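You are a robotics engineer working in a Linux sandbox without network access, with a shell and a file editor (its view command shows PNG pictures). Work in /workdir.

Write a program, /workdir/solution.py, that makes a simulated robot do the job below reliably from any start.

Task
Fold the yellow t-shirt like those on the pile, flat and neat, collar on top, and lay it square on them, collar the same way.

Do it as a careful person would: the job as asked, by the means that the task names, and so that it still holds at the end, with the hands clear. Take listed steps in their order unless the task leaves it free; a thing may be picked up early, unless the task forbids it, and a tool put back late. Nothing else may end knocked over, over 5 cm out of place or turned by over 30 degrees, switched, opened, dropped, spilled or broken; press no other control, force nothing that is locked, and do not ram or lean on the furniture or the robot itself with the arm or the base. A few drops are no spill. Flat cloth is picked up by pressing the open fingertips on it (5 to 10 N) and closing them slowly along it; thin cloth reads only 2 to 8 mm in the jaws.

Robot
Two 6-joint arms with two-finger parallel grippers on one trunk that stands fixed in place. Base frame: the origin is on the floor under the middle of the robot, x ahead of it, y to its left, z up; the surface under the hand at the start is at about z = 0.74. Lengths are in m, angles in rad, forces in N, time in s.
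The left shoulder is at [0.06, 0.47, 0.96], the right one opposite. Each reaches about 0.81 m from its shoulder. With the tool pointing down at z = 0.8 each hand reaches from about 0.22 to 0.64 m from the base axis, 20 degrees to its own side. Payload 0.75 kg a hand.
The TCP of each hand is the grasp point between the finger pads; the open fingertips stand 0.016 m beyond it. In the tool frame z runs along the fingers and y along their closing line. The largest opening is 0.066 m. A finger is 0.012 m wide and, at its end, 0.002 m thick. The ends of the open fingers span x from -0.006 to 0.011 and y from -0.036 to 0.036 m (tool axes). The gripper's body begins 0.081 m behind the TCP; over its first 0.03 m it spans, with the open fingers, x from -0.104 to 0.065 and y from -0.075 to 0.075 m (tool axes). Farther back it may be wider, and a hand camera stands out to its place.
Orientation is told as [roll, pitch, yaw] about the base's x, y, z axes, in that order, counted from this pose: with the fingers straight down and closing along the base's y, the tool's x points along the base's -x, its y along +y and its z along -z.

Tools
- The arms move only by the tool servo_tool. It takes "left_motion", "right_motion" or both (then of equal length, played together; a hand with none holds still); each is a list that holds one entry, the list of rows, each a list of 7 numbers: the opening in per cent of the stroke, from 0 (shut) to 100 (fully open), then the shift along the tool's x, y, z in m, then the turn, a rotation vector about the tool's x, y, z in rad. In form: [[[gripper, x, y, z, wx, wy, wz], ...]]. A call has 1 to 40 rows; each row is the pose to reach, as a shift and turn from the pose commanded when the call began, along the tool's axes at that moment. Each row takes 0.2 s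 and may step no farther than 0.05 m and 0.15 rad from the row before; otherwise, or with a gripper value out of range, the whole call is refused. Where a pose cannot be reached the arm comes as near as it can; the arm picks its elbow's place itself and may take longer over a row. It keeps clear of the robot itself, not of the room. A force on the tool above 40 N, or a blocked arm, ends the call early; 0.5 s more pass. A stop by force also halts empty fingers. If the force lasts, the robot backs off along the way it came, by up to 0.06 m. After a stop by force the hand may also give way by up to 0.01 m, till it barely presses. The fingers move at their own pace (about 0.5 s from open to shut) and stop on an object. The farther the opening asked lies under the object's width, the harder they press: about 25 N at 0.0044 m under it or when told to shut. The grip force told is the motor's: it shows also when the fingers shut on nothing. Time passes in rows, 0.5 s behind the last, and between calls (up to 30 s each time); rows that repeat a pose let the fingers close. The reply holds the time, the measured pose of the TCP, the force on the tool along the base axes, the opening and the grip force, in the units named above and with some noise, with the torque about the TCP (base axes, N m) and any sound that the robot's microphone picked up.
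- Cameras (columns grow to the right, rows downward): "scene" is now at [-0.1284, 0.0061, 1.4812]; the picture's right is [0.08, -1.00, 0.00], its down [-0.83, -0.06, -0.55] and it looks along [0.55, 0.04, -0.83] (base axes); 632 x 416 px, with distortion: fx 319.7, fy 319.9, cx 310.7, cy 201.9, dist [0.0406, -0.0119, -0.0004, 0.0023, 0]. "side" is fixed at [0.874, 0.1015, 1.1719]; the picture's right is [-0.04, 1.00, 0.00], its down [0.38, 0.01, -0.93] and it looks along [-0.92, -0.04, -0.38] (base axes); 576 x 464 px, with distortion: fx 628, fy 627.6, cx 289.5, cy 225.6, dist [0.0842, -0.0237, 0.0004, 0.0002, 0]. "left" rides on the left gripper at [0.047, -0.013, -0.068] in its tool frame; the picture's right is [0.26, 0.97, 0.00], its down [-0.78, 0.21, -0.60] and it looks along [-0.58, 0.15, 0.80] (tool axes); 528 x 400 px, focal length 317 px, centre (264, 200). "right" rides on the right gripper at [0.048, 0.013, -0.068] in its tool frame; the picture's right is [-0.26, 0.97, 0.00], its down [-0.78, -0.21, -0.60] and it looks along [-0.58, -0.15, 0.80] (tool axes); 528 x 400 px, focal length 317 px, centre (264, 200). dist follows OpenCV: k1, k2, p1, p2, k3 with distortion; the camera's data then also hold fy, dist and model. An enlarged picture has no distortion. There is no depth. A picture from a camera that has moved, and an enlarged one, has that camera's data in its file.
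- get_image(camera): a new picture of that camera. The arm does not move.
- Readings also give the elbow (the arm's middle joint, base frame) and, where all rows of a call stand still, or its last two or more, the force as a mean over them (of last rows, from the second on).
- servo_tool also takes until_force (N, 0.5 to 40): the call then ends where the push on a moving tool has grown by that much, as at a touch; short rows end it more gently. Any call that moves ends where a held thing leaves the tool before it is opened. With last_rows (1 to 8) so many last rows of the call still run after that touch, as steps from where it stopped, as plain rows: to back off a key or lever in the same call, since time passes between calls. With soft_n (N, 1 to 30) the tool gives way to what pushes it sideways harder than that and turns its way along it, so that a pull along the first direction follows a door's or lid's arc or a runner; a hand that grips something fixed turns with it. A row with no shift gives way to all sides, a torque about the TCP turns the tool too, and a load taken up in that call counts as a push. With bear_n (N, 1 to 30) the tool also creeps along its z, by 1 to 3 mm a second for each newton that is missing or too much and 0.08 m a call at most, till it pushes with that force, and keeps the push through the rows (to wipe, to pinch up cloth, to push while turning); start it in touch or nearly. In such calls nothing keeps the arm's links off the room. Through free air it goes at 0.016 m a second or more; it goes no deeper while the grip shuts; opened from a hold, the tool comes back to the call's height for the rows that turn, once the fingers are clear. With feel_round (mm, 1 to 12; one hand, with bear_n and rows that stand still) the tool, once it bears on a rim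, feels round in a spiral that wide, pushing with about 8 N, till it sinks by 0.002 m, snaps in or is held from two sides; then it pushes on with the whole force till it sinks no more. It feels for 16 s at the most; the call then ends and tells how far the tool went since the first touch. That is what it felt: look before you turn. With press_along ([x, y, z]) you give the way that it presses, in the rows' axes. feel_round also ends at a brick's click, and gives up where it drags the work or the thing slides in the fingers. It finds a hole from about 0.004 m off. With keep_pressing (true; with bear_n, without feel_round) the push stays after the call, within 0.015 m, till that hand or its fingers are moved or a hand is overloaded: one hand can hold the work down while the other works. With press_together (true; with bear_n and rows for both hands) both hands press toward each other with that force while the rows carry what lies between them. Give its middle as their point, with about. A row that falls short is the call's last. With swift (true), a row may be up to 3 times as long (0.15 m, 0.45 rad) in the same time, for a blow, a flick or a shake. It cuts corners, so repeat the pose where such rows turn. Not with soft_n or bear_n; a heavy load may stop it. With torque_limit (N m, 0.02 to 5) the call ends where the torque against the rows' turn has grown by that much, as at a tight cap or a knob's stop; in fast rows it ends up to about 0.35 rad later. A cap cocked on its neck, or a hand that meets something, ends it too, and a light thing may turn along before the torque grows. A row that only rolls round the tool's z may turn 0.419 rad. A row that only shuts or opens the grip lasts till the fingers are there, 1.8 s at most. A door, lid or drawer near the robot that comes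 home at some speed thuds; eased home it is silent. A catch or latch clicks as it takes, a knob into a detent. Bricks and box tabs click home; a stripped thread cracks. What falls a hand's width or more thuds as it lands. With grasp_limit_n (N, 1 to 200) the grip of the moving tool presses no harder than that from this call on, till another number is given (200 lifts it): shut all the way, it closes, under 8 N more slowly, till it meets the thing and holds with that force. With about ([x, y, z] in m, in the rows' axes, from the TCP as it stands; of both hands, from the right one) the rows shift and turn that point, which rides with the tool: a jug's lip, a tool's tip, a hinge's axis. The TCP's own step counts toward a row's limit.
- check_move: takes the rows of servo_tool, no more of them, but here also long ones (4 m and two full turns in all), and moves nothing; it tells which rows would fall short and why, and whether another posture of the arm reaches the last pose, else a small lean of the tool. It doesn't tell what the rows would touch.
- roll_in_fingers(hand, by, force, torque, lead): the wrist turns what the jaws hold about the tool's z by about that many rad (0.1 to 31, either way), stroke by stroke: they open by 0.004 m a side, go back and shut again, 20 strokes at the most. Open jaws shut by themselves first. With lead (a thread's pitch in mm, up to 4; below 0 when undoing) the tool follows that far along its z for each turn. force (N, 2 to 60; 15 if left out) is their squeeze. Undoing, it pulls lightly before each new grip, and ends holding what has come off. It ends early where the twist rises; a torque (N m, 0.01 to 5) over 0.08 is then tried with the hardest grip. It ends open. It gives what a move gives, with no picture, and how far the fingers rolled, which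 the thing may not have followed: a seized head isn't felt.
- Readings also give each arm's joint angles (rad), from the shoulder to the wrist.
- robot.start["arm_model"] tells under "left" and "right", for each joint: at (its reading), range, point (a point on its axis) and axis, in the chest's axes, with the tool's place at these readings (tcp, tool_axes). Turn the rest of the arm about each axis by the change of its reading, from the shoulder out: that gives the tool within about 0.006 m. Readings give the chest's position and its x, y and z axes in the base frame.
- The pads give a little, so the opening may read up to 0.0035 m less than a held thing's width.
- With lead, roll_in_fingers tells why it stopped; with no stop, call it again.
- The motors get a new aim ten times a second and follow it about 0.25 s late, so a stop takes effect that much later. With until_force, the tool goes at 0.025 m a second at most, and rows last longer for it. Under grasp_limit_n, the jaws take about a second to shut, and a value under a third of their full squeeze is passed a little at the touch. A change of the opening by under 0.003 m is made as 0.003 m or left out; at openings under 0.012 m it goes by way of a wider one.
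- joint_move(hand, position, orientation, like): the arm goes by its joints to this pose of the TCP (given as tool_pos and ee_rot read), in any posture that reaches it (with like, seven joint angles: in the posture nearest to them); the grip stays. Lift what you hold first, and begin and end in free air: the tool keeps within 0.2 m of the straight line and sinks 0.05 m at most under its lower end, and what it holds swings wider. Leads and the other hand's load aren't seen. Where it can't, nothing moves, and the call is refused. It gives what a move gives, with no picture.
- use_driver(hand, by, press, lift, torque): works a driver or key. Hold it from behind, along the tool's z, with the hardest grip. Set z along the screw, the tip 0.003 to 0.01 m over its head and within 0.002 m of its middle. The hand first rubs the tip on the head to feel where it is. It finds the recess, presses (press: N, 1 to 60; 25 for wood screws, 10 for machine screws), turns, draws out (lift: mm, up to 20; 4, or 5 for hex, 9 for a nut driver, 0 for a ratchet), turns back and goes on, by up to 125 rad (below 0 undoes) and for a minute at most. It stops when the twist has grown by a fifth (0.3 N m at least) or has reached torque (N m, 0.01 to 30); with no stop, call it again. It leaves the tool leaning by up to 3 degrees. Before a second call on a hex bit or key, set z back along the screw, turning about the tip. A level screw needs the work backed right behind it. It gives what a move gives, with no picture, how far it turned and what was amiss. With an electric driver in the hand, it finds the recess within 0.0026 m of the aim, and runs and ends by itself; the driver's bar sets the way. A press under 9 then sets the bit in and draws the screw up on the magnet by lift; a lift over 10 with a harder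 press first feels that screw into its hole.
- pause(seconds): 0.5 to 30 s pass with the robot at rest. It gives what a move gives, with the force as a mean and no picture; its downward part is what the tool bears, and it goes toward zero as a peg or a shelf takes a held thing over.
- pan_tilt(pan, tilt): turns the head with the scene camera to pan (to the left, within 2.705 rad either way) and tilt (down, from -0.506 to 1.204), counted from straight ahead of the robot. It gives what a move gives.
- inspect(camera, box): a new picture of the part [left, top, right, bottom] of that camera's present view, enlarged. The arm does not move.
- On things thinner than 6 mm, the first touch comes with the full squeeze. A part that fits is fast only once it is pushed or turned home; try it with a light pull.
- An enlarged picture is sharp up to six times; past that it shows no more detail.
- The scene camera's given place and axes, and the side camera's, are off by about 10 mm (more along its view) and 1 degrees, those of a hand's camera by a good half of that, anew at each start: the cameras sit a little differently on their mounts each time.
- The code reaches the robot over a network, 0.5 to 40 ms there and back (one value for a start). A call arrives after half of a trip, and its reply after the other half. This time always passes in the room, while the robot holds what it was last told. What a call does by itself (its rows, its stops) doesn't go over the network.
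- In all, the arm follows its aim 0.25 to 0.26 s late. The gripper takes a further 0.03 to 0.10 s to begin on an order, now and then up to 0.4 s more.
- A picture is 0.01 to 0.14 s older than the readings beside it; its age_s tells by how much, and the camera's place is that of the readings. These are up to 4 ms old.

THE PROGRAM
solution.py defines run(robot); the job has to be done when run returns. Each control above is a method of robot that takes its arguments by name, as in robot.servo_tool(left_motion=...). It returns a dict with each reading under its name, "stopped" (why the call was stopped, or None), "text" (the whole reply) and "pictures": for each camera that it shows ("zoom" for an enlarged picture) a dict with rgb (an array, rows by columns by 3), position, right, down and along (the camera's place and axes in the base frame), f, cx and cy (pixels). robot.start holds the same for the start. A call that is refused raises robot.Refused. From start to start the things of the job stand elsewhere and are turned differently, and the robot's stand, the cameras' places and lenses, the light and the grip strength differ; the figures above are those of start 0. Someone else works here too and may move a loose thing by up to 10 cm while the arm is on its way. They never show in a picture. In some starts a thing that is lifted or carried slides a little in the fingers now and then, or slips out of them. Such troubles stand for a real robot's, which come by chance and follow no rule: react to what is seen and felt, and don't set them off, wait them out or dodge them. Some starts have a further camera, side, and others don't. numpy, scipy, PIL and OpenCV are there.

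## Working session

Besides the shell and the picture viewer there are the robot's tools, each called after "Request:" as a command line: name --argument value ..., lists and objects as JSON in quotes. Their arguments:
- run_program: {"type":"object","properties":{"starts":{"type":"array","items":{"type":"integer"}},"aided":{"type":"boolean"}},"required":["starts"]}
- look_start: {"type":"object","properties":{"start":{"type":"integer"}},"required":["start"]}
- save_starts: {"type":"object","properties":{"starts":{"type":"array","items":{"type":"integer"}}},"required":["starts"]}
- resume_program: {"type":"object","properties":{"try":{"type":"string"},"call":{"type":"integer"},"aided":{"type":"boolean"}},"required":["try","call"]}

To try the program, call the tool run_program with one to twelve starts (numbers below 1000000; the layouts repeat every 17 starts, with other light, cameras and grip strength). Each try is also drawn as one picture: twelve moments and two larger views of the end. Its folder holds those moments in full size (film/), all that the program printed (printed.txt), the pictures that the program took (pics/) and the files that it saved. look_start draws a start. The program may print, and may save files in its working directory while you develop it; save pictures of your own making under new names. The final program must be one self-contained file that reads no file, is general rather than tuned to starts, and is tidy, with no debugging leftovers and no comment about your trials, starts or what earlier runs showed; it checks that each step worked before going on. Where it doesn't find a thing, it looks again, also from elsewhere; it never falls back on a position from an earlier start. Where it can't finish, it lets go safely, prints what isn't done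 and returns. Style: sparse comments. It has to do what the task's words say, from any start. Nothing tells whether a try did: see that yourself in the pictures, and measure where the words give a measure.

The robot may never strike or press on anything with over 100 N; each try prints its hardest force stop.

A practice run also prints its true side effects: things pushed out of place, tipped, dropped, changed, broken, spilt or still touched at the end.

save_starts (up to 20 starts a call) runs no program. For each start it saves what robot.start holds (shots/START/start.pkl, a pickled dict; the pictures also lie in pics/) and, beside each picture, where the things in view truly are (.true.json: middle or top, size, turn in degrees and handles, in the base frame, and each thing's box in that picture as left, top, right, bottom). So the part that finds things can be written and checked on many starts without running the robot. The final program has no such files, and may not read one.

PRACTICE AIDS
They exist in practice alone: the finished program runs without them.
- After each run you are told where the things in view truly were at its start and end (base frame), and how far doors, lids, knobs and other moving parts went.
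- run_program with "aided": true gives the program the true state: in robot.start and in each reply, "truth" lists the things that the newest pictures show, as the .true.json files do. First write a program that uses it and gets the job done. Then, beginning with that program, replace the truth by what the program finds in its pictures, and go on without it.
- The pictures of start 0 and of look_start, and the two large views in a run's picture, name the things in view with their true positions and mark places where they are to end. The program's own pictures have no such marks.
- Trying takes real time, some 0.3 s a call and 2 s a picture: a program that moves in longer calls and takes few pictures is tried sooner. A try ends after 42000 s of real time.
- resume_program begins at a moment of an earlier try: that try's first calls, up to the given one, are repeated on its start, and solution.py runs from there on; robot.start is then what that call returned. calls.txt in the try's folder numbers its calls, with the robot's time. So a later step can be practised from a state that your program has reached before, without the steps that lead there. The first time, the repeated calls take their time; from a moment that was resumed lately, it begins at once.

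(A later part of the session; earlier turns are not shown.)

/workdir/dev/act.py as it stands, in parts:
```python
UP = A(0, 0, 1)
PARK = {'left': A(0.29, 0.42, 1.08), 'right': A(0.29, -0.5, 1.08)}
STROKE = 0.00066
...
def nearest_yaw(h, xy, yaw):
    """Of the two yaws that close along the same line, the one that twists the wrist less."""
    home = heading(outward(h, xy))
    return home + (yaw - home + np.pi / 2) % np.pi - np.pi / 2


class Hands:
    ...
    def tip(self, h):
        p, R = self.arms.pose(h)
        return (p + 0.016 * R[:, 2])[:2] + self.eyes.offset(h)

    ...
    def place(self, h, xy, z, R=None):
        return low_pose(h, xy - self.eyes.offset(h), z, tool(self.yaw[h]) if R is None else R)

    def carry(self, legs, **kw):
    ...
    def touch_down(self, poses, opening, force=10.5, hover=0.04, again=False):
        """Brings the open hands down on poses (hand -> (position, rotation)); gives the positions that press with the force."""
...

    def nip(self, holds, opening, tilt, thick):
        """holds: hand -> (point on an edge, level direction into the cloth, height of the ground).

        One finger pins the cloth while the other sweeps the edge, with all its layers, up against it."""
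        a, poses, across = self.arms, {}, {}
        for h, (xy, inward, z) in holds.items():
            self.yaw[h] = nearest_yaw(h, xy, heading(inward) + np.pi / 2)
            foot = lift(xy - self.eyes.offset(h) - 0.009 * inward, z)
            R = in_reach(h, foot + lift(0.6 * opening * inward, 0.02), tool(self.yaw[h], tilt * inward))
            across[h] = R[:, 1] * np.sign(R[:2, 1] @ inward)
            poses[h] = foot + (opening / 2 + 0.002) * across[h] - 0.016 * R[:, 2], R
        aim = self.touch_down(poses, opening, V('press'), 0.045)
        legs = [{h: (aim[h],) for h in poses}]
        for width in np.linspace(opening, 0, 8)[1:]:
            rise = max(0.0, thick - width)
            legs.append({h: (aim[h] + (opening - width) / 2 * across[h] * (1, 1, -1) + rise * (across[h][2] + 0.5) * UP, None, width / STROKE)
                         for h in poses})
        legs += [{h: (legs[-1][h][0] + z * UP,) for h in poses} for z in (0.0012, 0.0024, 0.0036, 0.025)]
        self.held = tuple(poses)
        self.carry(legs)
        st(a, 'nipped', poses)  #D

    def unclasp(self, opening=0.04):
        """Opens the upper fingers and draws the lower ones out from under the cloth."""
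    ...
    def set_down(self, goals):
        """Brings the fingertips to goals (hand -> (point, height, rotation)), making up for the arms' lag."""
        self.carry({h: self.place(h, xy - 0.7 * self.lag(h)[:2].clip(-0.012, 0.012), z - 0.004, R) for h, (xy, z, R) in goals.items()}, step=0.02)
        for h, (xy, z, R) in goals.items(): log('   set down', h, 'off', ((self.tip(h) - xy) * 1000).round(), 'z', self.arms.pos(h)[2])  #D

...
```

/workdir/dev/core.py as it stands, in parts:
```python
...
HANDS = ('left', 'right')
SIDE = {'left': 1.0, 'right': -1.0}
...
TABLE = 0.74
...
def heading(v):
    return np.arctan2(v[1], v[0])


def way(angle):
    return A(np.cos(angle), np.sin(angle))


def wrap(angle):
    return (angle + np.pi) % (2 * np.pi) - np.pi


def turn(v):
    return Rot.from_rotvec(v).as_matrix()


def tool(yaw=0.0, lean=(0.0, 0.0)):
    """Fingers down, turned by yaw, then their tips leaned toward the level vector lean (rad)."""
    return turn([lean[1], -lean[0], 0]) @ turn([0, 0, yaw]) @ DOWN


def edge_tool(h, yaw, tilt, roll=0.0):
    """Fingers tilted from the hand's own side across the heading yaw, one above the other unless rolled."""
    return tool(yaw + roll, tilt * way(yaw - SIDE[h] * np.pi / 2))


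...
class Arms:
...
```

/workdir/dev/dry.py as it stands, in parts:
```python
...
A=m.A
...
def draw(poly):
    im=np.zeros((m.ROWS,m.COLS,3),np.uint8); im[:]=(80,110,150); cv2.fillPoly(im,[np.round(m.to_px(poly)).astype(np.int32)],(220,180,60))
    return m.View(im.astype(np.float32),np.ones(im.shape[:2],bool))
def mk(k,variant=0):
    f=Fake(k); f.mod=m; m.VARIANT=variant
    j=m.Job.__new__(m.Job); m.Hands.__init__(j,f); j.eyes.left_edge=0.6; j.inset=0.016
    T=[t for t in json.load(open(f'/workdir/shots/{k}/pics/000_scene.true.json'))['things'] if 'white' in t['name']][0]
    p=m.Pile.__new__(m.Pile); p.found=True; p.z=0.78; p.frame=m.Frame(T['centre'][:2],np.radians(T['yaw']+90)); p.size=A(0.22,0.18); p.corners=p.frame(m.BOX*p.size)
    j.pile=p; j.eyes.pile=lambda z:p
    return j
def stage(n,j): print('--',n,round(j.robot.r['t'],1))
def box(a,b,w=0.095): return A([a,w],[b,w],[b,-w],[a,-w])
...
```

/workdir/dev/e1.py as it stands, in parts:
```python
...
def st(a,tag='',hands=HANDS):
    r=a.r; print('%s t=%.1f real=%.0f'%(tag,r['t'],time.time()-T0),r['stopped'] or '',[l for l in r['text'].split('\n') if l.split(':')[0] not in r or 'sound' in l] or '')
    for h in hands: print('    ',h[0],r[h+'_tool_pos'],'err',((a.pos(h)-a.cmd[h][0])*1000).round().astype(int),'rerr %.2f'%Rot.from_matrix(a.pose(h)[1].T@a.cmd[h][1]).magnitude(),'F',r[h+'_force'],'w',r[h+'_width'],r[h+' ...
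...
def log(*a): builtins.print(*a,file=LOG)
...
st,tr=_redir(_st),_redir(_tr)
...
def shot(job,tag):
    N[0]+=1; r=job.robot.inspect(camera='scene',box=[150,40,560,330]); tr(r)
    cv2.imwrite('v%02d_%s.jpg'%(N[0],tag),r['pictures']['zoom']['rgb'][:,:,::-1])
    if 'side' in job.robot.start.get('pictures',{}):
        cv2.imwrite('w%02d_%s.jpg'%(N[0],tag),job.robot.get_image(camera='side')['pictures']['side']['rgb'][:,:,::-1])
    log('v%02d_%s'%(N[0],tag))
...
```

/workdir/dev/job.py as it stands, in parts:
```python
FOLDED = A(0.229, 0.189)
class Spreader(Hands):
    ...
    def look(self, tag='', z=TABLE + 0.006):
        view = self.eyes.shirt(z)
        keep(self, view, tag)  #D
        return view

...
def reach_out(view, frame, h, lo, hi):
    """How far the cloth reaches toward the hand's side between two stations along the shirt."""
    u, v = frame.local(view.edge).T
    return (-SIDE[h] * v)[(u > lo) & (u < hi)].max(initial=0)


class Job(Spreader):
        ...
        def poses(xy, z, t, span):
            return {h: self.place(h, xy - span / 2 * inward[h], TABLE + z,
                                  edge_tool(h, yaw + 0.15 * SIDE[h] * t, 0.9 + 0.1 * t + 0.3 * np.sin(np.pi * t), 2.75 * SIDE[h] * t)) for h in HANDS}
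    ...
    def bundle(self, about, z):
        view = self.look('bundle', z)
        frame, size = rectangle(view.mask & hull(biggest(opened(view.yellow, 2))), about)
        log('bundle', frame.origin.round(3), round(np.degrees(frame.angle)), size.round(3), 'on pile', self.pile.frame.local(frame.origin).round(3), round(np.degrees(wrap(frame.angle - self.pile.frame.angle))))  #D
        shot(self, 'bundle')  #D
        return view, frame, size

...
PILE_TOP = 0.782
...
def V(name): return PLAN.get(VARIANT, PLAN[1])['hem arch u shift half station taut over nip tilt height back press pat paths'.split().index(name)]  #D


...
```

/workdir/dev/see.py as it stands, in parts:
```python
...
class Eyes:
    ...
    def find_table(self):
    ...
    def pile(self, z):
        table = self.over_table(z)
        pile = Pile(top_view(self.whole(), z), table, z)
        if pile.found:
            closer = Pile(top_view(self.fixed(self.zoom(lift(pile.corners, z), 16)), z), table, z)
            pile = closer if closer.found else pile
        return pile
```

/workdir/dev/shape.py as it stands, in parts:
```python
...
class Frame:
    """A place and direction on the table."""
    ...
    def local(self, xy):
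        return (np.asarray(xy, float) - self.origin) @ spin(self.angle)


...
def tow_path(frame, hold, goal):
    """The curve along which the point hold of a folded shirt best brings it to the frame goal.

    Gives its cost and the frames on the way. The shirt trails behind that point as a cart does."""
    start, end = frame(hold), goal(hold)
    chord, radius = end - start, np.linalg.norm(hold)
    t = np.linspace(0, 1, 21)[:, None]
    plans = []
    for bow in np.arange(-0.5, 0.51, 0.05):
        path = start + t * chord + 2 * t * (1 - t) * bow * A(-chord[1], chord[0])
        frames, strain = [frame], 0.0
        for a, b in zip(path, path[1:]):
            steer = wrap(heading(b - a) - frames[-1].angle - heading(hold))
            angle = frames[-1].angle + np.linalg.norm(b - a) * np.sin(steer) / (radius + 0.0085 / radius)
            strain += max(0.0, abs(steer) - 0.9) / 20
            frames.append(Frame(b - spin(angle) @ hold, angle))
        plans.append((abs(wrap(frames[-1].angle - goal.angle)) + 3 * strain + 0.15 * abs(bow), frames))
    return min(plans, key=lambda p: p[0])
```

```bash
cd /workdir/dev; cp act.py act_014.py; cp job.py job_014.py; cp ../solution.py sol_014.py
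python3 - <<'E'
s=open('act.py').read()
s=s.replace('''    def nip(self, holds, opening, tilt, thick):''','''    def nip(self, holds, opening, tilt, thick, rolled=False):''')
s=s.replace('''            self.yaw[h] = nearest_yaw(h, xy, heading(inward) + np.pi / 2)
''','''            self.yaw[h] = nearest_yaw(h, xy, heading(inward) + np.pi / 2) + rolled * np.pi * SIDE[h]
''')
s=s.replace('''        aim = self.touch_down(poses, opening, V('press'), 0.045)''','''        if rolled:
            self.carry({h: ((PARK[h] + p) / 2, tool(self.yaw[h] - 1.7 * SIDE[h])) for h, (p, R) in poses.items()}, step=0.1, swift=True)
        aim = self.touch_down(poses, opening, 8.5, 0.045)''')
open('act.py','w').write(s)
E
cat > planb.py <<'E'


def edge_poses(job, xy, z, yaw, span, tilt, roll, skew):
    return {h: job.place(h, xy + SIDE[h] * span / 2 * way(yaw + np.pi / 2), z, edge_tool(h, yaw + skew * SIDE[h], tilt, roll * SIDE[h])) for h in HANDS}


def side_edges(view, frame, station):
    return {h: frame(A(station, -SIDE[h] * reach_out(view, frame, h, station - 0.01, station + 0.01))) for h in HANDS}


def fold_hem(self, view, frame):
    u, v = frame.local(view.edge).T
    yaw = wrap(frame.angle + np.pi)
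    end = np.median(u[(abs(v) < 0.06) & (u < u.min() + 0.04)])
    edges = side_edges(view, frame, end + 0.032)
    self.nip({h: (edges[h], way(yaw + SIDE[h] * (0.3 - np.pi / 2)), TABLE) for h in HANDS}, 0.042, 0.65, 0.012, True)
    mid, span = (edges['left'] + edges['right']) / 2, np.linalg.norm(edges['left'] - edges['right']) - 0.008
    top = side_edges(view, frame, -0.047)
    goal = (top['left'] + top['right']) / 2
    log('hem end', end, 'span', span, 'goal', goal)
    def leg(x, z, t, less=0.0):
        return {**edge_poses(self, mid + x * (goal - mid), TABLE + z, yaw, span - less, 0.9 + 0.1 * t + 0.3 * np.sin(np.pi * t), np.pi - 2.75 * t, 0.3 - 0.4 * t), 'spin': 0.25}
    self.carry([leg(*k) for k in ((0.06, 0.06, 0.1, 0.015), (0.2, 0.11, 0.27, 0.005), (0.45, 0.14, 0.5))], step=0.04, swift=True)
    shot(self, 'raised')
    self.carry([leg(*k) for k in ((0.7, 0.12, 0.75), (0.88, 0.08, 0.92), (0.98, 0.05, 1.0), (1.0, 0.028, 1.0))], step=0.035, swift=True)
    self.look('landed', TABLE + 0.02)
    shot(self, 'landed')
    self.unclasp(0.036)


def staging(pile):
    """Frame beside the pile from which an even curve leads on to it."""
    heel = pile.frame(A(0, FOLDED[1] / 2))
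    y = max(0.06, heel[1] + 0.32)
    x = np.clip(heel[0] - (y - heel[1]) * np.tan(pile.frame.angle), 0.33, 0.56)
    angle = 2 * np.arctan2(heel[0] - x, y - heel[1]) - pile.frame.angle
    return Frame(Frame(A(x, y), angle)(A(0, -FOLDED[1] / 2)), angle)


def turn_over(self, frame, to):
    view = self.look('half', TABLE + 0.015)
    shot(self, 'half')
    u, v = frame.local(view.edge).T
    yaw = wrap(frame.angle + np.pi)
    collar, fold = u[abs(v) < 0.075].max(), np.median(u[(abs(v) < 0.06) & (u < u.min() + 0.03)])
    station = min(collar - 0.058, frame.local(A(0.275, frame.origin[1]))[0])
    edges = side_edges(view, frame, station)
    self.nip({h: (edges[h], way(yaw - SIDE[h] * np.pi / 2), TABLE) for h in HANDS}, 0.056, 0.65, 0.024)
    mid, span = (edges['left'] + edges['right']) / 2, np.linalg.norm(edges['left'] - edges['right']) - 0.02
    hang = station - fold
    near, goal = to(A(-FOLDED[0] / 2, 0)), to(A(FOLDED[0] / 2 - collar + station, 0))
    log('collar', collar, 'fold', fold, 'station', station, 'span', span, 'to', to.origin, np.degrees(to.angle))
    def leg(xy, z, t, turned):
        return {**edge_poses(self, xy, TABLE + z, yaw + turned * wrap(to.angle - yaw), span, 0.9 + 0.1 * t + 0.3 * np.sin(np.pi * t), 2.75 * t, 0.15 * t), 'spin': 0.25}
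    self.carry([leg(mid + x * way(yaw), z, t, 0) for x, z, t in ((0.015, 0.07, 0.12), (0.05, 0.14, 0.3), (0.1, hang + 0.03, 0.48))] +
               [leg(near, hang + 0.035, 0.55, 1)], step=0.04, swift=True)
    shot(self, 'hanging')
    self.carry([leg(near + x * (goal - near), 0.03 + z * (hang - 0.03), t, 1) for x, z, t in
                ((0.15, 0.95, 0.62), (0.45, 0.72, 0.75), (0.72, 0.42, 0.9), (0.92, 0.15, 1.0), (1.0, 0.0, 1.0))], step=0.03, swift=True)
    self.look('over', TABLE + 0.02)
    shot(self, 'over')
    self.unclasp(0.04)


def tow(self, view, frame, size, goal, height=0.036, tilt=0.9, station=-0.01):
    edge = A(station, -reach_out(view, frame, 'left', station - 0.008, station + 0.008))
    self.nip({'right': (frame(edge), way(frame.angle + np.pi / 2), TABLE)}, 0.06, 0.65, 0.024)
    hold = edge + A(0, 0.015)
    cost, frames = tow_path(frame, hold, goal)
    log('tow', hold.round(3), 'cost', round(cost, 2), 'to', round(np.degrees(frames[-1].angle)), 'want', round(np.degrees(goal.angle)), 'tip', frame.local(self.tip('right')).round(3))
    yaw = self.yaw['right'] - frame.angle
    def pose(f, z):
        return f(hold), z, tool(yaw + f.angle, tilt * way(f.angle + np.pi / 2))
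    legs = []
    for f in frames[2::2]:
        gone, left = np.linalg.norm(f(hold) - frame(hold)), np.linalg.norm(f(hold) - goal(hold))
        top = PILE_TOP + 0.036 + (height - 0.036) * np.clip(left / 0.1 - 0.3, 0, 1)
        legs.append({'right': self.place('right', *pose(f, min(top, TABLE + 0.035 + 0.8 * gone)))})
    for part in legs[:3], legs[3:5], legs[5:7]:
        self.carry(list(part), step=0.03)
        st(self.arms, 'towing', ('right',))
        shot(self, 'towing')
    self.carry(legs[7:], step=0.025)
    self.set_down({'right': pose(frames[-1], PILE_TOP + 0.028)})
    self.look('there', PILE_TOP + 0.016)
    self.unclasp()


def resumed(robot, fix):
    job = Job.__new__(Job)
    job.robot, job.arms, job.yaw, job.held = robot, Arms(robot), {h: 0.0 for h in HANDS}, ()
    job.eyes = Eyes(robot)
    job.eyes.fix = np.array(fix)
    job.eyes.find_table()
    job.pile = job.eyes.pile(0.775)
    return job


FIX43 = [-0.00734, -0.0043, 0.0181, 0.001137, -0.009238, 0.004275, 0.000508, -0.00204, -0.00011, 0.002544]
E
cat > r1.py <<'E'


def run(robot):
    job = resumed(robot, FIX43)
    frame = Frame((0.265, 0.002), np.radians(-178.8))
    try:
        fold_hem(job, job.look('sides'), frame)
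        to = staging(job.pile)
        turn_over(job, frame, to)
        tow(job, *job.bundle(to.angle, TABLE + 0.017), job.pile.frame, 0.06)
        job.bundle(job.pile.frame.angle, PILE_TOP + 0.016)
    except Setback as why:
        log('FAILED', why)
        shot(job, 'failed')
E
./mk.sh core.py e1.py see.py shape.py act.py job.py planb.py r1.py
cat > /tmp/d2.py <<'E'
import sys; sys.path.insert(0,'/workdir/dev')
from dry import *
m.log=lambda *a: print('      ',*a) if a[0] in ('tow','collar','hem end') else None
for k in map(int,sys.argv[1:]):
    j=mk(k); print('=====',k)
    fr=m.Frame((0.265,0.002),np.pi); v=draw(fr(box(0.013,-0.41,0.088))); j.eyes.shirt=lambda z=0:v
    m.fold_hem(j,v,fr); stage('hem',j)
    v=draw(fr(box(0.013,-0.215))); to=m.staging(j.pile); m.turn_over(j,fr,to); stage('over',j)
    v=draw(to(m.BOX*m.FOLDED)); m.tow(j,*j.bundle(to.angle,0.75),j.pile.frame,0.06); stage('tow',j)
E
python3 /tmp/d2.py 9 13 5 14 0 2>&1 | cut -c1-170
```

```text
built
===== 9
JOINT left [0.569 0.158 0.899] [-0.41  0.67 -0.27 -0.51  1.02 -2.96] 0.25
JOINT left [0.604 0.126 0.891] [-0.43  0.59 -0.29 -0.63  0.82  3.05] 6.01
JOINT right [ 0.604 -0.13   0.891] [ 0.42  0.61 -0.31  0.66  0.79 -3.08] 6.0
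JOINT left [0.639 0.093 0.778] [-0.48  0.31 -0.49 -0.89  0.47  2.97] 0.04
JOINT left [0.639 0.093 0.76 ] [-0.48  0.27 -0.51 -0.93  0.45  3.02] 0.04
JOINT right [ 0.639 -0.089  0.795] [ 0.48  0.34 -0.47  0.88  0.46 -2.96] 0.05
JOINT right [ 0.639 -0.089  0.778] [ 0.48  0.31 -0.5   0.92  0.44 -3.  ] 0.05
JOINT right [ 0.639 -0.089  0.76 ] [ 0.48  0.27 -0.52  0.96  0.43 -3.05] 0.04
JOINT left [0.639 0.093 0.762] [-0.48  0.27 -0.51 -0.92  0.45  3.01] 0.0
JOINT left [0.639 0.091 0.76 ] [-0.48  0.26 -0.51 -0.92  0.46  3.  ] 0.01
JOINT left [0.64  0.089 0.757] [-0.48  0.25 -0.5  -0.91  0.46  2.99] 0.01
JOINT left [0.641 0.087 0.755] [-0.48  0.24 -0.5  -0.9   0.46  2.98] 0.01
JOINT left [0.641 0.085 0.753] [-0.49  0.23 -0.49 -0.89  0.46  2.97] 0.01
JOINT left [0.642 0.083 0.751] [-0.49  0.22 -0.49 -0.88  0.46  2.96] 0.01
JOINT right [ 0.638 -0.089  0.762] [ 0.48  0.27 -0.52  0.96  0.43 -3.04] 0.0
JOINT right [ 0.639 -0.087  0.76 ] [ 0.49  0.26 -0.52  0.95  0.43 -3.03] 0.01
JOINT right [ 0.64  -0.085  0.757] [ 0.49  0.25 -0.51  0.94  0.43 -3.02] 0.01
JOINT right [ 0.64  -0.083  0.755] [ 0.49  0.24 -0.51  0.94  0.43 -3.01] 0.01
JOINT right [ 0.641 -0.081  0.753] [ 0.49  0.23 -0.5   0.93  0.43 -3.  ] 0.01
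JOINT right [ 0.641 -0.079  0.751] [ 0.5   0.22 -0.5   0.92  0.43 -2.99] 0.01
JOINT right [ 0.642 -0.077  0.756] [ 0.5   0.22 -0.49  0.89  0.44 -2.96] 0.03
       hem end -0.4109999999999999 span 0.16799999999999993 goal [0.312 0.002]
JOINT left [0.632 0.085 0.797] [-0.44  0.31 -0.46 -1.09  0.62 -3.  ] 5.85
JOINT right [ 0.631 -0.082  0.797] [ 0.45  0.31 -0.47  1.1   0.6   2.99] 5.87
-- hem 16.7
       collar 0.013000000000000131 fold -0.2149999999999999 station -0.04499999999999987 span 0.17199999999999996 to [0.29939652 0.02123872] -18.89569629796365
JOINT right [ 0.265 -0.064  0.948] [ 0.96  1.26 -0.94  2.61  0.68  0.18] 0.29
JOINT right [ 0.229 -0.055  0.949] [ 1.13  1.29 -0.95  2.94  0.64  0.01] 0.34
JOINT right [ 0.193 -0.046  0.949] [ 1.31  1.31 -0.95 -2.97  0.64 -0.19] 5.92
JOINT right [ 0.157 -0.037  0.95 ] [ 1.49  1.3  -0.94 -2.62  0.67 -0.37] 0.36
JOINT right [ 0.169 -0.041  0.932] [ 1.45  1.25 -1.01 -2.71  0.72 -0.2 ] 0.18
JOINT right [ 0.181 -0.045  0.914] [ 1.4   1.19 -1.08 -2.8   0.77 -0.04] 0.16
JOINT right [ 0.205 -0.053  0.911] [ 1.31  1.19 -1.08 -2.9   0.73  0.19] 0.23
JOINT right [ 0.23  -0.062  0.907] [ 1.21  1.2  -1.07 -3.02  0.69  0.43] 0.24
JOINT right [ 0.244 -0.066  0.897] [ 1.16  1.18 -1.07 -3.07  0.66  0.59] 0.16
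JOINT right [ 0.259 -0.071  0.888] [ 1.11  1.15 -1.08 -3.14  0.62  0.76] 0.17
JOINT right [ 0.273 -0.076  0.878] [ 1.05  1.13 -1.08  3.06  0.59  0.95] 6.2
JOINT right [ 0.284 -0.079  0.854] [ 1.02  1.05 -1.14  3.03  0.63  1.05] 0.1
JOINT right [ 0.295 -0.083  0.83 ] [ 0.98  0.97 -1.2   2.99  0.66  1.15] 0.1
JOINT right [ 0.306 -0.086  0.806] [ 0.95  0.89 -1.24  2.95  0.68  1.25] 0.1
JOINT right [ 0.319 -0.091  0.782] [ 0.9   0.8  -1.3   2.91  0.74  1.25] 0.09
JOINT right [ 0.318 -0.087  0.786] [ 0.91  0.81 -1.28  2.91  0.72  1.26] 0.02
JOINT right [ 0.318 -0.083  0.791] [ 0.92  0.83 -1.26  2.92  0.7   1.26] 0.02
JOINT right [ 0.317 -0.079  0.796] [ 0.93  0.84 -1.24  2.93  0.68  1.26] 0.02
JOINT right [ 0.309 -0.094  0.798] [ 0.92  0.87 -1.28  2.92  0.71  1.25] 0.03
JOINT right [ 0.301 -0.109  0.801] [ 0.91  0.9  -1.31  2.92  0.75  1.25] 0.03
JOINT right [ 0.294 -0.124  0.804] [ 0.9   0.92 -1.34  2.91  0.78  1.24] 0.03
JOINT right [ 0.294 -0.124  0.844] [ 0.9   1.09 -1.2   2.87  0.63  1.3 ] 0.16
JOINT right [ 0.294 -0.124  0.87 ] [ 0.9   1.19 -1.09  2.82  0.53  1.35] 0.11
JOINT right [ 0.293 -0.171  0.896] [ 0.94  1.4  -1.   -3.01  0.4   1.31] 5.84
JOINT right [ 0.293 -0.218  0.923] [ 0.96  1.62 -0.82 -2.08  0.27  0.75] 0.93
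JOINT right [ 0.292 -0.265  0.949] [ 0.94  1.81 -0.6  -1.01  0.41 -0.01] 1.07
-- over 33.5
JOINT right [ 0.261 -0.06   0.887] [ 1.07  1.2  -0.72  0.44  0.23  1.02] 0.3
JOINT right [ 0.261 -0.06   0.852] [ 1.07  1.11 -0.84  0.81  0.13  0.64] 0.38
JOINT right [ 0.261 -0.06   0.817] [ 1.07  1.02 -0.95  1.77  0.1  -0.33] 0.97
JOINT right [ 0.261 -0.06   0.793] [ 1.07  0.94 -1.02  2.34  0.13 -0.9 ] 0.57
JOINT right [ 0.261 -0.06   0.769] [ 1.07  0.87 -1.09  2.61  0.19 -1.17] 0.27
JOINT right [ 0.26 -0.06  0.77] [ 1.07  0.87 -1.09  2.6   0.18 -1.16] 0.01
JOINT right [ 0.262 -0.057  0.767] [ 1.08  0.86 -1.08  2.61  0.18 -1.17] 0.01
JOINT right [ 0.263 -0.053  0.764] [ 1.08  0.85 -1.08  2.61  0.18 -1.17] 0.01
JOINT right [ 0.264 -0.05   0.762] [ 1.08  0.83 -1.08  2.61  0.18 -1.17] 0.01
JOINT right [ 0.265 -0.047  0.759] [ 1.08  0.82 -1.08  2.61  0.18 -1.17] 0.01
JOINT right [ 0.266 -0.044  0.764] [ 1.08  0.83 -1.06  2.55  0.16 -1.1 ] 0.06
JOINT right [ 0.267 -0.04   0.771] [ 1.08  0.84 -1.03  2.45  0.14 -1.  ] 0.1
JOINT right [ 0.268 -0.037  0.778] [ 1.09  0.86 -1.01  2.32  0.12 -0.87] 0.13
JOINT right [ 0.268 -0.037  0.779] [ 1.09  0.86 -1.01  2.3   0.12 -0.85] 0.02
JOINT right [ 0.268 -0.037  0.78 ] [ 1.09  0.86 -1.    2.28  0.12 -0.83] 0.02
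JOINT right [ 0.268 -0.037  0.782] [ 1.09  0.87 -1.    2.26  0.11 -0.81] 0.02
JOINT right [ 0.268 -0.037  0.803] [ 1.09  0.93 -0.94  1.74  0.09 -0.28] 0.53
       tow [-0.01  -0.081] cost 0.01 to 24 want 25 tip [-0.01  -0.056]
JOINT right [ 0.271 -0.057  0.806] [ 1.02  0.96 -1.02  2.32  0.24 -0.96] 0.67
-- tow 49.3
===== 13
JOINT left [0.569 0.158 0.899] [-0.41  0.67 -0.27 -0.51  1.02 -2.96] 0.25
JOINT left [0.604 0.126 0.891] [-0.43  0.59 -0.29 -0.63  0.82  3.05] 6.01
JOINT right [ 0.604 -0.13   0.891] [ 0.42  0.61 -0.31  0.66  0.79 -3.08] 6.0
JOINT left [0.639 0.093 0.778] [-0.48  0.31 -0.49 -0.89  0.47  2.97] 0.04
JOINT left [0.639 0.093 0.76 ] [-0.48  0.27 -0.51 -0.93  0.45  3.02] 0.04
JOINT right [ 0.639 -0.089  0.795] [ 0.48  0.34 -0.47  0.88  0.46 -2.96] 0.05
JOINT right [ 0.639 -0.089  0.778] [ 0.48  0.31 -0.5   0.92  0.44 -3.  ] 0.05
JOINT right [ 0.639 -0.089  0.76 ] [ 0.48  0.27 -0.52  0.96  0.43 -3.05] 0.04
JOINT left [0.639 0.093 0.762] [-0.48  0.27 -0.51 -0.92  0.45  3.01] 0.0
JOINT left [0.639 0.091 0.76 ] [-0.48  0.26 -0.51 -0.92  0.46  3.  ] 0.01
JOINT left [0.64  0.089 0.757] [-0.48  0.25 -0.5  -0.91  0.46  2.99] 0.01
JOINT left [0.641 0.087 0.755] [-0.48  0.24 -0.5  -0.9   0.46  2.98] 0.01
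JOINT left [0.641 0.085 0.753] [-0.49  0.23 -0.49 -0.89  0.46  2.97] 0.01
JOINT left [0.642 0.083 0.751] [-0.49  0.22 -0.49 -0.88  0.46  2.96] 0.01
JOINT right [ 0.638 -0.089  0.762] [ 0.48  0.27 -0.52  0.96  0.43 -3.04] 0.0
JOINT right [ 0.639 -0.087  0.76 ] [ 0.49  0.26 -0.52  0.95  0.43 -3.03] 0.01
JOINT right [ 0.64  -0.085  0.757] [ 0.49  0.25 -0.51  0.94  0.43 -3.02] 0.01
JOINT right [ 0.64  -0.083  0.755] [ 0.49  0.24 -0.51  0.94  0.43 -3.01] 0.01
JOINT right [ 0.641 -0.081  0.753] [ 0.49  0.23 -0.5   0.93  0.43 -3.  ] 0.01
JOINT right [ 0.641 -0.079  0.751] [ 0.5   0.22 -0.5   0.92  0.43 -2.99] 0.01
JOINT right [ 0.642 -0.077  0.756] [ 0.5   0.22 -0.49  0.89  0.44 -2.96] 0.03
       hem end -0.4109999999999999 span 0.16799999999999993 goal [0.312 0.002]
JOINT left [0.632 0.085 0.797] [-0.44  0.31 -0.46 -1.09  0.62 -3.  ] 5.85
JOINT right [ 0.631 -0.082  0.797] [ 0.45  0.31 -0.47  1.1   0.6   2.99] 5.87
-- hem 16.7
       collar 0.013000000000000131 fold -0.2149999999999999 station -0.04499999999999987 span 0.17199999999999996 to [ 0.5868529  -0.03060448] 16.508507227381457
JOINT left [0.513 0.191 0.923] [-0.49  1.09 -0.67 -1.57  0.16 -3.06] 0.42
JOINT left [0.476 0.229 0.949] [-0.54  1.28 -0.59  0.21  0.17  1.08] 4.14
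-- over 32.5
       tow [-0.01 -0.08] cost 0.06 to -23 want -23 tip [-0.01  -0.055]
-- tow 48.7
===== 5
JOINT left [0.569 0.158 0.899] [-0.41  0.67 -0.27 -0.51  1.02 -2.96] 0.25
JOINT left [0.604 0.126 0.891] [-0.43  0.59 -0.29 -0.63  0.82  3.05] 6.01
JOINT right [ 0.604 -0.13   0.891] [ 0.42  0.61 -0.31  0.66  0.79 -3.08] 6.0
JOINT left [0.639 0.093 0.778] [-0.48  0.31 -0.49 -0.89  0.47  2.97] 0.04
JOINT left [0.639 0.093 0.76 ] [-0.48  0.27 -0.51 -0.93  0.45  3.02] 0.04
JOINT right [ 0.639 -0.089  0.795] [ 0.48  0.34 -0.47  0.88  0.46 -2.96] 0.05
JOINT right [ 0.639 -0.089  0.778] [ 0.48  0.31 -0.5   0.92  0.44 -3.  ] 0.05
JOINT right [ 0.639 -0.089  0.76 ] [ 0.48  0.27 -0.52  0.96  0.43 -3.05] 0.04
JOINT left [0.639 0.093 0.762] [-0.48  0.27 -0.51 -0.92  0.45  3.01] 0.0
JOINT left [0.639 0.091 0.76 ] [-0.48  0.26 -0.51 -0.92  0.46  3.  ] 0.01
JOINT left [0.64  0.089 0.757] [-0.48  0.25 -0.5  -0.91  0.46  2.99] 0.01
JOINT left [0.641 0.087 0.755] [-0.48  0.24 -0.5  -0.9   0.46  2.98] 0.01
JOINT left [0.641 0.085 0.753] [-0.49  0.23 -0.49 -0.89  0.46  2.97] 0.01
JOINT left [0.642 0.083 0.751] [-0.49  0.22 -0.49 -0.88  0.46  2.96] 0.01
JOINT right [ 0.638 -0.089  0.762] [ 0.48  0.27 -0.52  0.96  0.43 -3.04] 0.0
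JOINT right [ 0.639 -0.087  0.76 ] [ 0.49  0.26 -0.52  0.95  0.43 -3.03] 0.01
JOINT right [ 0.64  -0.085  0.757] [ 0.49  0.25 -0.51  0.94  0.43 -3.02] 0.01
JOINT right [ 0.64  -0.083  0.755] [ 0.49  0.24 -0.51  0.94  0.43 -3.01] 0.01
JOINT right [ 0.641 -0.081  0.753] [ 0.49  0.23 -0.5   0.93  0.43 -3.  ] 0.01
JOINT right [ 0.641 -0.079  0.751] [ 0.5   0.22 -0.5   0.92  0.43 -2.99] 0.01
JOINT right [ 0.642 -0.077  0.756] [ 0.5   0.22 -0.49  0.89  0.44 -2.96] 0.03
       hem end -0.4109999999999999 span 0.16799999999999993 goal [0.312 0.002]
JOINT left [0.632 0.085 0.797] [-0.44  0.31 -0.46 -1.09  0.62 -3.  ] 5.85
JOINT right [ 0.631 -0.082  0.797] [ 0.45  0.31 -0.47  1.1   0.6   2.99] 5.87
-- hem 16.5
       collar 0.013000000000000131 fold -0.2149999999999999 station -0.04499999999999987 span 0.17199999999999996 to [ 0.521397   -0.03127999] -15.000000000000009
JOINT right [ 0.437 -0.298  0.949] [ 0.38  1.48 -0.64  0.67  0.15 -2.07] 4.76
JOINT right [ 0.408 -0.338  0.975] [ 0.39  1.64 -0.47 -0.11  0.42 -0.96] 1.11
-- over 32.1
       tow [-0.01 -0.08] cost 0.02 to -15 want -15 tip [-0.01  -0.055]
-- tow 48.7
===== 14
JOINT left [0.569 0.158 0.899] [-0.41  0.67 -0.27 -0.51  1.02 -2.96] 0.25
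JOINT left [0.604 0.126 0.891] [-0.43  0.59 -0.29 -0.63  0.82  3.05] 6.01
JOINT right [ 0.604 -0.13   0.891] [ 0.42  0.61 -0.31  0.66  0.79 -3.08] 6.0
JOINT left [0.639 0.093 0.778] [-0.48  0.31 -0.49 -0.89  0.47  2.97] 0.04
JOINT left [0.639 0.093 0.76 ] [-0.48  0.27 -0.51 -0.93  0.45  3.02] 0.04
JOINT right [ 0.639 -0.089  0.795] [ 0.48  0.34 -0.47  0.88  0.46 -2.96] 0.05
JOINT right [ 0.639 -0.089  0.778] [ 0.48  0.31 -0.5   0.92  0.44 -3.  ] 0.05
JOINT right [ 0.639 -0.089  0.76 ] [ 0.48  0.27 -0.52  0.96  0.43 -3.05] 0.04
JOINT left [0.639 0.093 0.762] [-0.48  0.27 -0.51 -0.92  0.45  3.01] 0.0
JOINT left [0.639 0.091 0.76 ] [-0.48  0.26 -0.51 -0.92  0.46  3.  ] 0.01
JOINT left [0.64  0.089 0.757] [-0.48  0.25 -0.5  -0.91  0.46  2.99] 0.01
JOINT left [0.641 0.087 0.755] [-0.48  0.24 -0.5  -0.9   0.46  2.98] 0.01
JOINT left [0.641 0.085 0.753] [-0.49  0.23 -0.49 -0.89  0.46  2.97] 0.01
JOINT left [0.642 0.083 0.751] [-0.49  0.22 -0.49 -0.88  0.46  2.96] 0.01
JOINT right [ 0.638 -0.089  0.762] [ 0.48  0.27 -0.52  0.96  0.43 -3.04] 0.0
JOINT right [ 0.639 -0.087  0.76 ] [ 0.49  0.26 -0.52  0.95  0.43 -3.03] 0.01
JOINT right [ 0.64  -0.085  0.757] [ 0.49  0.25 -0.51  0.94  0.43 -3.02] 0.01
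JOINT right [ 0.64  -0.083  0.755] [ 0.49  0.24 -0.51  0.94  0.43 -3.01] 0.01
JOINT right [ 0.641 -0.081  0.753] [ 0.49  0.23 -0.5   0.93  0.43 -3.  ] 0.01
JOINT right [ 0.641 -0.079  0.751] [ 0.5   0.22 -0.5   0.92  0.43 -2.99] 0.01
JOINT right [ 0.642 -0.077  0.756] [ 0.5   0.22 -0.49  0.89  0.44 -2.96] 0.03
       hem end -0.4109999999999999 span 0.16799999999999993 goal [0.312 0.002]
JOINT left [0.632 0.085 0.797] [-0.44  0.31 -0.46 -1.09  0.62 -3.  ] 5.85
JOINT right [ 0.631 -0.082  0.797] [ 0.45  0.31 -0.47  1.1   0.6   2.99] 5.87
-- hem 16.7
       collar 0.013000000000000131 fold -0.2149999999999999 station -0.04499999999999987 span 0.17199999999999996 to [0.29174957 0.05784167] -23.876492092596138
JOINT right [ 0.277 -0.044  0.948] [ 0.98  1.21 -0.91  2.65  0.64  0.16] 0.3
JOINT right [ 0.244 -0.03   0.948] [ 1.14  1.22 -0.91  2.98  0.61 -0.03] 0.34
JOINT right [ 0.211 -0.016  0.949] [ 1.3   1.22 -0.91 -2.94  0.6  -0.23] 5.93
JOINT right [ 0.178 -0.002  0.95 ] [ 1.45  1.2  -0.89 -2.6   0.63 -0.43] 0.34
JOINT right [ 0.192 -0.008  0.911] [ 1.44  1.1  -1.   -2.55  0.7  -0.02] 0.21
JOINT right [ 0.215 -0.019  0.907] [ 1.36  1.11 -1.   -2.64  0.66  0.21] 0.22
JOINT right [ 0.229 -0.024  0.897] [ 1.32  1.1  -1.01 -2.68  0.63  0.37] 0.16
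JOINT right [ 0.243 -0.03   0.888] [ 1.27  1.09 -1.02 -2.74  0.59  0.53] 0.17
JOINT right [ 0.257 -0.036  0.878] [ 1.22  1.07 -1.02 -2.81  0.55  0.71] 0.18
JOINT right [ 0.273 -0.043  0.865] [ 1.16  1.04 -1.04 -2.87  0.52  0.88] 0.17
JOINT right [ 0.289 -0.05   0.851] [ 1.11  1.01 -1.05 -2.95  0.49  1.07] 0.19
JOINT right [ 0.301 -0.055  0.851] [ 1.07  1.01 -1.05 -3.03  0.48  1.11] 0.08
JOINT right [ 0.301 -0.051  0.855] [ 1.07  1.02 -1.03 -3.01  0.46  1.1 ] 0.02
JOINT right [ 0.301 -0.048  0.86 ] [ 1.08  1.03 -1.01 -2.99  0.44  1.09] 0.02
JOINT right [ 0.3   -0.044  0.865] [ 1.08  1.04 -0.99 -2.97  0.42  1.07] 0.02
JOINT right [ 0.291 -0.058  0.867] [ 1.09  1.08 -1.01 -2.97  0.44  1.07] 0.04
JOINT right [ 0.283 -0.072  0.87 ] [ 1.09  1.12 -1.03 -2.97  0.46  1.07] 0.04
JOINT right [ 0.274 -0.086  0.873] [ 1.1   1.16 -1.05 -2.97  0.48  1.08] 0.04
JOINT right [ 0.274 -0.086  0.913] [ 1.1   1.3  -0.89 -2.89  0.33  0.99] 0.16
JOINT right [ 0.274 -0.086  0.913] [ 1.1   1.3  -0.89 -2.89  0.33  0.99] 0.0
JOINT right [ 0.276 -0.138  0.934] [ 1.13  1.47 -0.81 -2.12  0.33  0.59] 0.77
JOINT right [ 0.278 -0.19   0.955] [ 1.15  1.65 -0.67 -1.37  0.44  0.18] 0.74
-- over 33.5
JOINT right [ 0.246 -0.017  0.887] [ 1.2   1.11 -0.68 -0.16  0.25 -1.37] 0.57
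JOINT right [ 0.246 -0.017  0.852] [ 1.2   1.04 -0.78 -0.27  0.14 -1.25] 0.12
JOINT right [ 0.246 -0.017  0.817] [ 1.2   0.95 -0.88 -0.79  0.05 -0.73] 0.52
JOINT right [ 0.246 -0.017  0.793] [ 1.2   0.88 -0.95 -2.22  0.05  0.7 ] 1.43
JOINT right [ 0.246 -0.017  0.768] [ 1.2   0.81 -1.01 -2.75  0.1   1.23] 0.53
JOINT right [ 0.246 -0.017  0.769] [ 1.2   0.82 -1.01 -2.74  0.1   1.22] 0.01
JOINT right [ 0.247 -0.014  0.767] [ 1.2   0.8  -1.01 -2.74  0.1   1.22] 0.01
JOINT right [ 0.248 -0.011  0.764] [ 1.2   0.79 -1.01 -2.73  0.09  1.21] 0.01
JOINT right [ 0.25  -0.008  0.761] [ 1.2   0.78 -1.01 -2.73  0.09  1.21] 0.01
JOINT right [ 0.251 -0.005  0.759] [ 1.2   0.76 -1.   -2.72  0.09  1.2 ] 0.01
JOINT right [ 0.253 -0.002  0.764] [ 1.19  0.77 -0.98 -2.61  0.07  1.09] 0.11
JOINT right [0.254 0.001 0.771] [ 1.19  0.78 -0.96 -2.39  0.05  0.86] 0.23
JOINT right [0.256 0.004 0.778] [ 1.19  0.79 -0.94 -1.94  0.04  0.42] 0.45
JOINT right [0.256 0.004 0.779] [ 1.19  0.8  -0.93 -1.87  0.04  0.34] 0.07
JOINT right [0.256 0.004 0.78 ] [ 1.19  0.8  -0.93 -1.79  0.04  0.27] 0.08
JOINT right [0.256 0.004 0.781] [ 1.19  0.8  -0.93 -1.71  0.04  0.19] 0.08
JOINT right [0.256 0.004 0.803] [ 1.19  0.86 -0.87 -0.64  0.06 -0.88] 1.07
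       tow [-0.01 -0.08] cost 0.02 to 33 want 33 tip [-0.01  -0.055]
JOINT right [ 0.257 -0.016  0.807] [ 1.15  0.91 -0.96  2.92  0.12  1.77] 3.56
JOINT right [ 0.258 -0.037  0.811] [ 1.1   0.94 -1.04  2.78  0.3   1.83] 0.18
JOINT right [ 0.259 -0.057  0.815] [ 1.03  0.96 -1.12  2.69  0.48  1.81] 0.18
-- tow 51.5
===== 0
JOINT left [0.569 0.158 0.899] [-0.41  0.67 -0.27 -0.51  1.02 -2.96] 0.25
JOINT left [0.604 0.126 0.891] [-0.43  0.59 -0.29 -0.63  0.82  3.05] 6.01
JOINT right [ 0.604 -0.13   0.891] [ 0.42  0.61 -0.31  0.66  0.79 -3.08] 6.0
JOINT left [0.639 0.093 0.778] [-0.48  0.31 -0.49 -0.89  0.47  2.97] 0.04
JOINT left [0.639 0.093 0.76 ] [-0.48  0.27 -0.51 -0.93  0.45  3.02] 0.04
JOINT right [ 0.639 -0.089  0.795] [ 0.48  0.34 -0.47  0.88  0.46 -2.96] 0.05
JOINT right [ 0.639 -0.089  0.778] [ 0.48  0.31 -0.5   0.92  0.44 -3.  ] 0.05
JOINT right [ 0.639 -0.089  0.76 ] [ 0.48  0.27 -0.52  0.96  0.43 -3.05] 0.04
JOINT left [0.639 0.093 0.762] [-0.48  0.27 -0.51 -0.92  0.45  3.01] 0.0
JOINT left [0.639 0.091 0.76 ] [-0.48  0.26 -0.51 -0.92  0.46  3.  ] 0.01
JOINT left [0.64  0.089 0.757] [-0.48  0.25 -0.5  -0.91  0.46  2.99] 0.01
JOINT left [0.641 0.087 0.755] [-0.48  0.24 -0.5  -0.9   0.46  2.98] 0.01
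JOINT left [0.641 0.085 0.753] [-0.49  0.23 -0.49 -0.89  0.46  2.97] 0.01
JOINT left [0.642 0.083 0.751] [-0.49  0.22 -0.49 -0.88  0.46  2.96] 0.01
JOINT right [ 0.638 -0.089  0.762] [ 0.48  0.27 -0.52  0.96  0.43 -3.04] 0.0
JOINT right [ 0.639 -0.087  0.76 ] [ 0.49  0.26 -0.52  0.95  0.43 -3.03] 0.01
JOINT right [ 0.64  -0.085  0.757] [ 0.49  0.25 -0.51  0.94  0.43 -3.02] 0.01
JOINT right [ 0.64  -0.083  0.755] [ 0.49  0.24 -0.51  0.94  0.43 -3.01] 0.01
JOINT right [ 0.641 -0.081  0.753] [ 0.49  0.23 -0.5   0.93  0.43 -3.  ] 0.01
JOINT right [ 0.641 -0.079  0.751] [ 0.5   0.22 -0.5   0.92  0.43 -2.99] 0.01
JOINT right [ 0.642 -0.077  0.756] [ 0.5   0.22 -0.49  0.89  0.44 -2.96] 0.03
       hem end -0.4109999999999999 span 0.16799999999999993 goal [0.312 0.002]
JOINT left [0.632 0.085 0.797] [-0.44  0.31 -0.46 -1.09  0.62 -3.  ] 5.85
JOINT right [ 0.631 -0.082  0.797] [ 0.45  0.31 -0.47  1.1   0.6   2.99] 5.87
-- hem 16.7
       collar 0.013000000000000131 fold -0.2149999999999999 station -0.04499999999999987 span 0.17199999999999996 to [ 0.56508493 -0.03436309] 3.0845076252091106
-- over 32.3
       tow [-0.01  -0.081] cost 0.05 to -12 want -13 tip [-0.01  -0.056]
-- tow 48.3
```

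```bash
cd /workdir/dev; python3 - <<'E'
s=open('planb.py').read()
s=s.replace("SIDE[h] * (0.3 - np.pi / 2)","SIDE[h] * (0.52 - np.pi / 2)")
s=s.replace("0.9 + 0.1 * t + 0.3 * np.sin(np.pi * t), np.pi - 2.75 * t, 0.3 - 0.4 * t)","0.72 + 0.28 * t + 0.35 * np.sin(np.pi * t), np.pi - 2.75 * t, 0.52 * (1 - t) ** 2 - 0.1 * t)")
a=s.index("def staging"); b=s.index("def turn_over")
s=s[:a]+'''def staging(pile):
    """Frame beside the pile from which the gentlest curve leads on to it."""
    y = max(-0.02, pile.frame.origin[1] + 0.31)
    frames = [Frame(A(x, y), angle) for x in np.arange(0.36, 0.58, 0.03) for angle in (-0.15, 0, 0.15, 0.3) if angle >= 0 or x > 0.44]
    return min(frames, key=lambda f: tow_path(f, A(-0.01, 0.015 - FOLDED[1] / 2), pile.frame)[0] + 0.2 * abs(f.angle))


'''+s[b:]
open('planb.py','w').write(s)
s=open('shape.py').read()
s=s.replace("strain += max(0.0, abs(steer) - 0.9) / 20","strain += steer ** 2 / 20").replace("+ 3 * strain + 0.15 * abs(bow)","+ 0.5 * strain")
open('shape.py','w').write(s)
E
./mk.sh core.py e1.py see.py shape.py act.py job.py planb.py r1.py; python3 /tmp/d2.py 9 13 5 14 0 1 8 2>&1 | cut -c1-150 | awk '/JOINT|LOW|OUT|CLOSE/{n++; if(n>3) next} !/JOINT|LOW|OUT|CLOSE/{n=0} {print}' | grep -v 'hem end'
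```

```text
built
===== 9
JOINT left [0.57  0.158 0.899] [-0.43  0.68 -0.27 -0.46  0.98  3.09] 6.02
JOINT right [ 0.57  -0.171  0.899] [ 0.4   0.71 -0.3   0.48  0.96 -3.13] 6.01
JOINT left [0.619 0.09  0.811] [-0.45  0.38 -0.45 -0.97  0.64 -3.07] 5.99
JOINT right [ 0.619 -0.086  0.81 ] [ 0.46  0.37 -0.44  0.96  0.64  3.08] 6.01
-- hem 16.7
       collar 0.013000000000000131 fold -0.2149999999999999 station -0.04499999999999987 span 0.17199999999999996 to [0.36  0.015] 0.0
-- over 32.7
       tow [-0.01 -0.08] cost 0.07 to 24 want 25 tip [-0.01  -0.055]
-- tow 48.5
===== 13
JOINT left [0.57  0.158 0.899] [-0.43  0.68 -0.27 -0.46  0.98  3.09] 6.02
JOINT right [ 0.57  -0.171  0.899] [ 0.4   0.71 -0.3   0.48  0.96 -3.13] 6.01
JOINT left [0.619 0.09  0.811] [-0.45  0.38 -0.45 -0.97  0.64 -3.07] 5.99
JOINT right [ 0.619 -0.086  0.81 ] [ 0.46  0.37 -0.44  0.96  0.64  3.08] 6.01
-- hem 16.7
       collar 0.013000000000000131 fold -0.2149999999999999 station -0.04499999999999987 span 0.17199999999999996 to [ 0.57 -0.02] 0.0
-- over 32.3
       tow [-0.01 -0.08] cost 0.1 to -23 want -23 tip [-0.01  -0.054]
-- tow 48.7
===== 5
JOINT left [0.57  0.158 0.899] [-0.43  0.68 -0.27 -0.46  0.98  3.09] 6.02
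JOINT right [ 0.57  -0.171  0.899] [ 0.4   0.71 -0.3   0.48  0.96 -3.13] 6.01
JOINT left [0.619 0.09  0.811] [-0.45  0.38 -0.45 -0.97  0.64 -3.07] 5.99
JOINT right [ 0.619 -0.086  0.81 ] [ 0.46  0.37 -0.44  0.96  0.64  3.08] 6.01
-- hem 16.5
       collar 0.013000000000000131 fold -0.2149999999999999 station -0.04499999999999987 span 0.17199999999999996 to [ 0.51 -0.02] 0.0
-- over 31.7
       tow [-0.01 -0.08] cost 0.01 to -15 want -15 tip [-0.01  -0.054]
-- tow 48.3
===== 14
JOINT left [0.57  0.158 0.899] [-0.43  0.68 -0.27 -0.46  0.98  3.09] 6.02
JOINT right [ 0.57  -0.171  0.899] [ 0.4   0.71 -0.3   0.48  0.96 -3.13] 6.01
JOINT left [0.619 0.09  0.811] [-0.45  0.38 -0.45 -0.97  0.64 -3.07] 5.99
JOINT right [ 0.619 -0.086  0.81 ] [ 0.46  0.37 -0.44  0.96  0.64  3.08] 6.01
-- hem 16.7
       collar 0.013000000000000131 fold -0.2149999999999999 station -0.04499999999999987 span 0.17199999999999996 to [0.36  0.055] 0.0
-- over 32.7
       tow [-0.01 -0.08] cost 0.11 to 32 want 33 tip [-0.01  -0.055]
-- tow 48.7
===== 0
JOINT left [0.57  0.158 0.899] [-0.43  0.68 -0.27 -0.46  0.98  3.09] 6.02
JOINT right [ 0.57  -0.171  0.899] [ 0.4   0.71 -0.3   0.48  0.96 -3.13] 6.01
JOINT left [0.619 0.09  0.811] [-0.45  0.38 -0.45 -0.97  0.64 -3.07] 5.99
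JOINT right [ 0.619 -0.086  0.81 ] [ 0.46  0.37 -0.44  0.96  0.64  3.08] 6.01
-- hem 16.7
       collar 0.013000000000000131 fold -0.2149999999999999 station -0.04499999999999987 span 0.17199999999999996 to [ 0.57 -0.02] 0.0
-- over 32.3
       tow [-0.01 -0.08] cost 0.03 to -13 want -13 tip [-0.01  -0.054]
-- tow 48.5
Traceback (most recent call last):
  File "/tmp/d2.py", line 5, in <module>
    j=mk(k); print('=====',k)
  File "/workdir/dev/dry.py", line 15, in mk
    T=[t for t in json.load(open(f'/workdir/shots/{k}/pics/000_scene.true.json'))['things'] if 'white' in t['name']][0]
      ~~~~~~~~~~~~~~~~~~~~~~~~~~~~~~~~~~~~~~~~~~~~~~~~~~~~~~~~~~~~~~~~~~~~~~~~~~~~~~~~~~~~~~~~~~~~~~~~~~~~~~~~~~~~~~^^^
IndexError: list index out of range
```

```bash
cd /workdir/dev; python3 - <<'E'
s=open('act.py').read()
s=s.replace('''            self.carry({h: ((PARK[h] + p) / 2, tool(self.yaw[h] - 1.7 * SIDE[h])) for h, (p, R) in poses.items()}, step=0.1, swift=True)
        aim = self.touch_down(poses, opening, 8.5, 0.045)''','''            self.carry({h: (p + 0.11 * UP, R @ turn([0, 0, 0.5 * SIDE[h]]), opening / STROKE) for h, (p, R) in poses.items()}, step=0.1, swift=True)
        aim = self.touch_down(poses, opening, 8.5, 0.045, rolled)''')
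open('act.py','w').write(s)
s=open('planb.py').read()
s=s.replace("0.72 + 0.28 * t + 0.35 * np.sin(np.pi * t), np.pi - 2.75 * t, 0.52 * (1 - t) ** 2 - 0.1 * t)","0.65 + 0.35 * t + 0.35 * np.sin(np.pi * t), np.pi - 2.75 * t, 0.52 - 0.62 * t)")
s=s.replace("(0.06, 0.06, 0.1, 0.015), (0.2, 0.11, 0.27, 0.005)","(0.06, 0.06, 0.15, 0.015), (0.2, 0.11, 0.33, 0.005)").replace("(0.45, 0.14, 0.5)","(0.45, 0.14, 0.54)")
s=s.replace(" for angle in (-0.15, 0, 0.15, 0.3) if angle >= 0 or x > 0.44]"," for angle in (0,)]")
open('planb.py','w').write(s)
E
./mk.sh core.py e1.py see.py shape.py act.py job.py planb.py r1.py; python3 /tmp/d2.py 9 2>&1 | cut -c1-150 | head -20
```

```text
built
===== 9
JOINT left [0.596 0.133 0.903] [-0.53  0.76 -0.43 -0.29  0.38  2.37] 0.79
JOINT right [ 0.596 -0.14   0.903] [ 0.52  0.78 -0.45  0.32  0.34 -2.4 ] 0.8
       hem end -0.4109999999999999 span 0.16799999999999993 goal [0.312 0.002]
JOINT left [0.628 0.086 0.802] [-0.47  0.36 -0.46 -0.91  0.55  3.13] 0.28
JOINT left [0.619 0.089 0.81 ] [-0.45  0.38 -0.46 -0.98  0.62 -2.92] 6.06
JOINT right [ 0.628 -0.082  0.802] [ 0.48  0.35 -0.45  0.92  0.54 -3.13] 0.27
JOINT right [ 0.619 -0.085  0.81 ] [ 0.46  0.38 -0.45  0.97  0.62  2.94] 6.07
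-- hem 17.0
       collar 0.013000000000000131 fold -0.2149999999999999 station -0.04499999999999987 span 0.17199999999999996 to [0.36  0.015] 0.0
-- over 33.0
       tow [-0.01 -0.08] cost 0.07 to 24 want 25 tip [-0.01  -0.055]
-- tow 48.8
```

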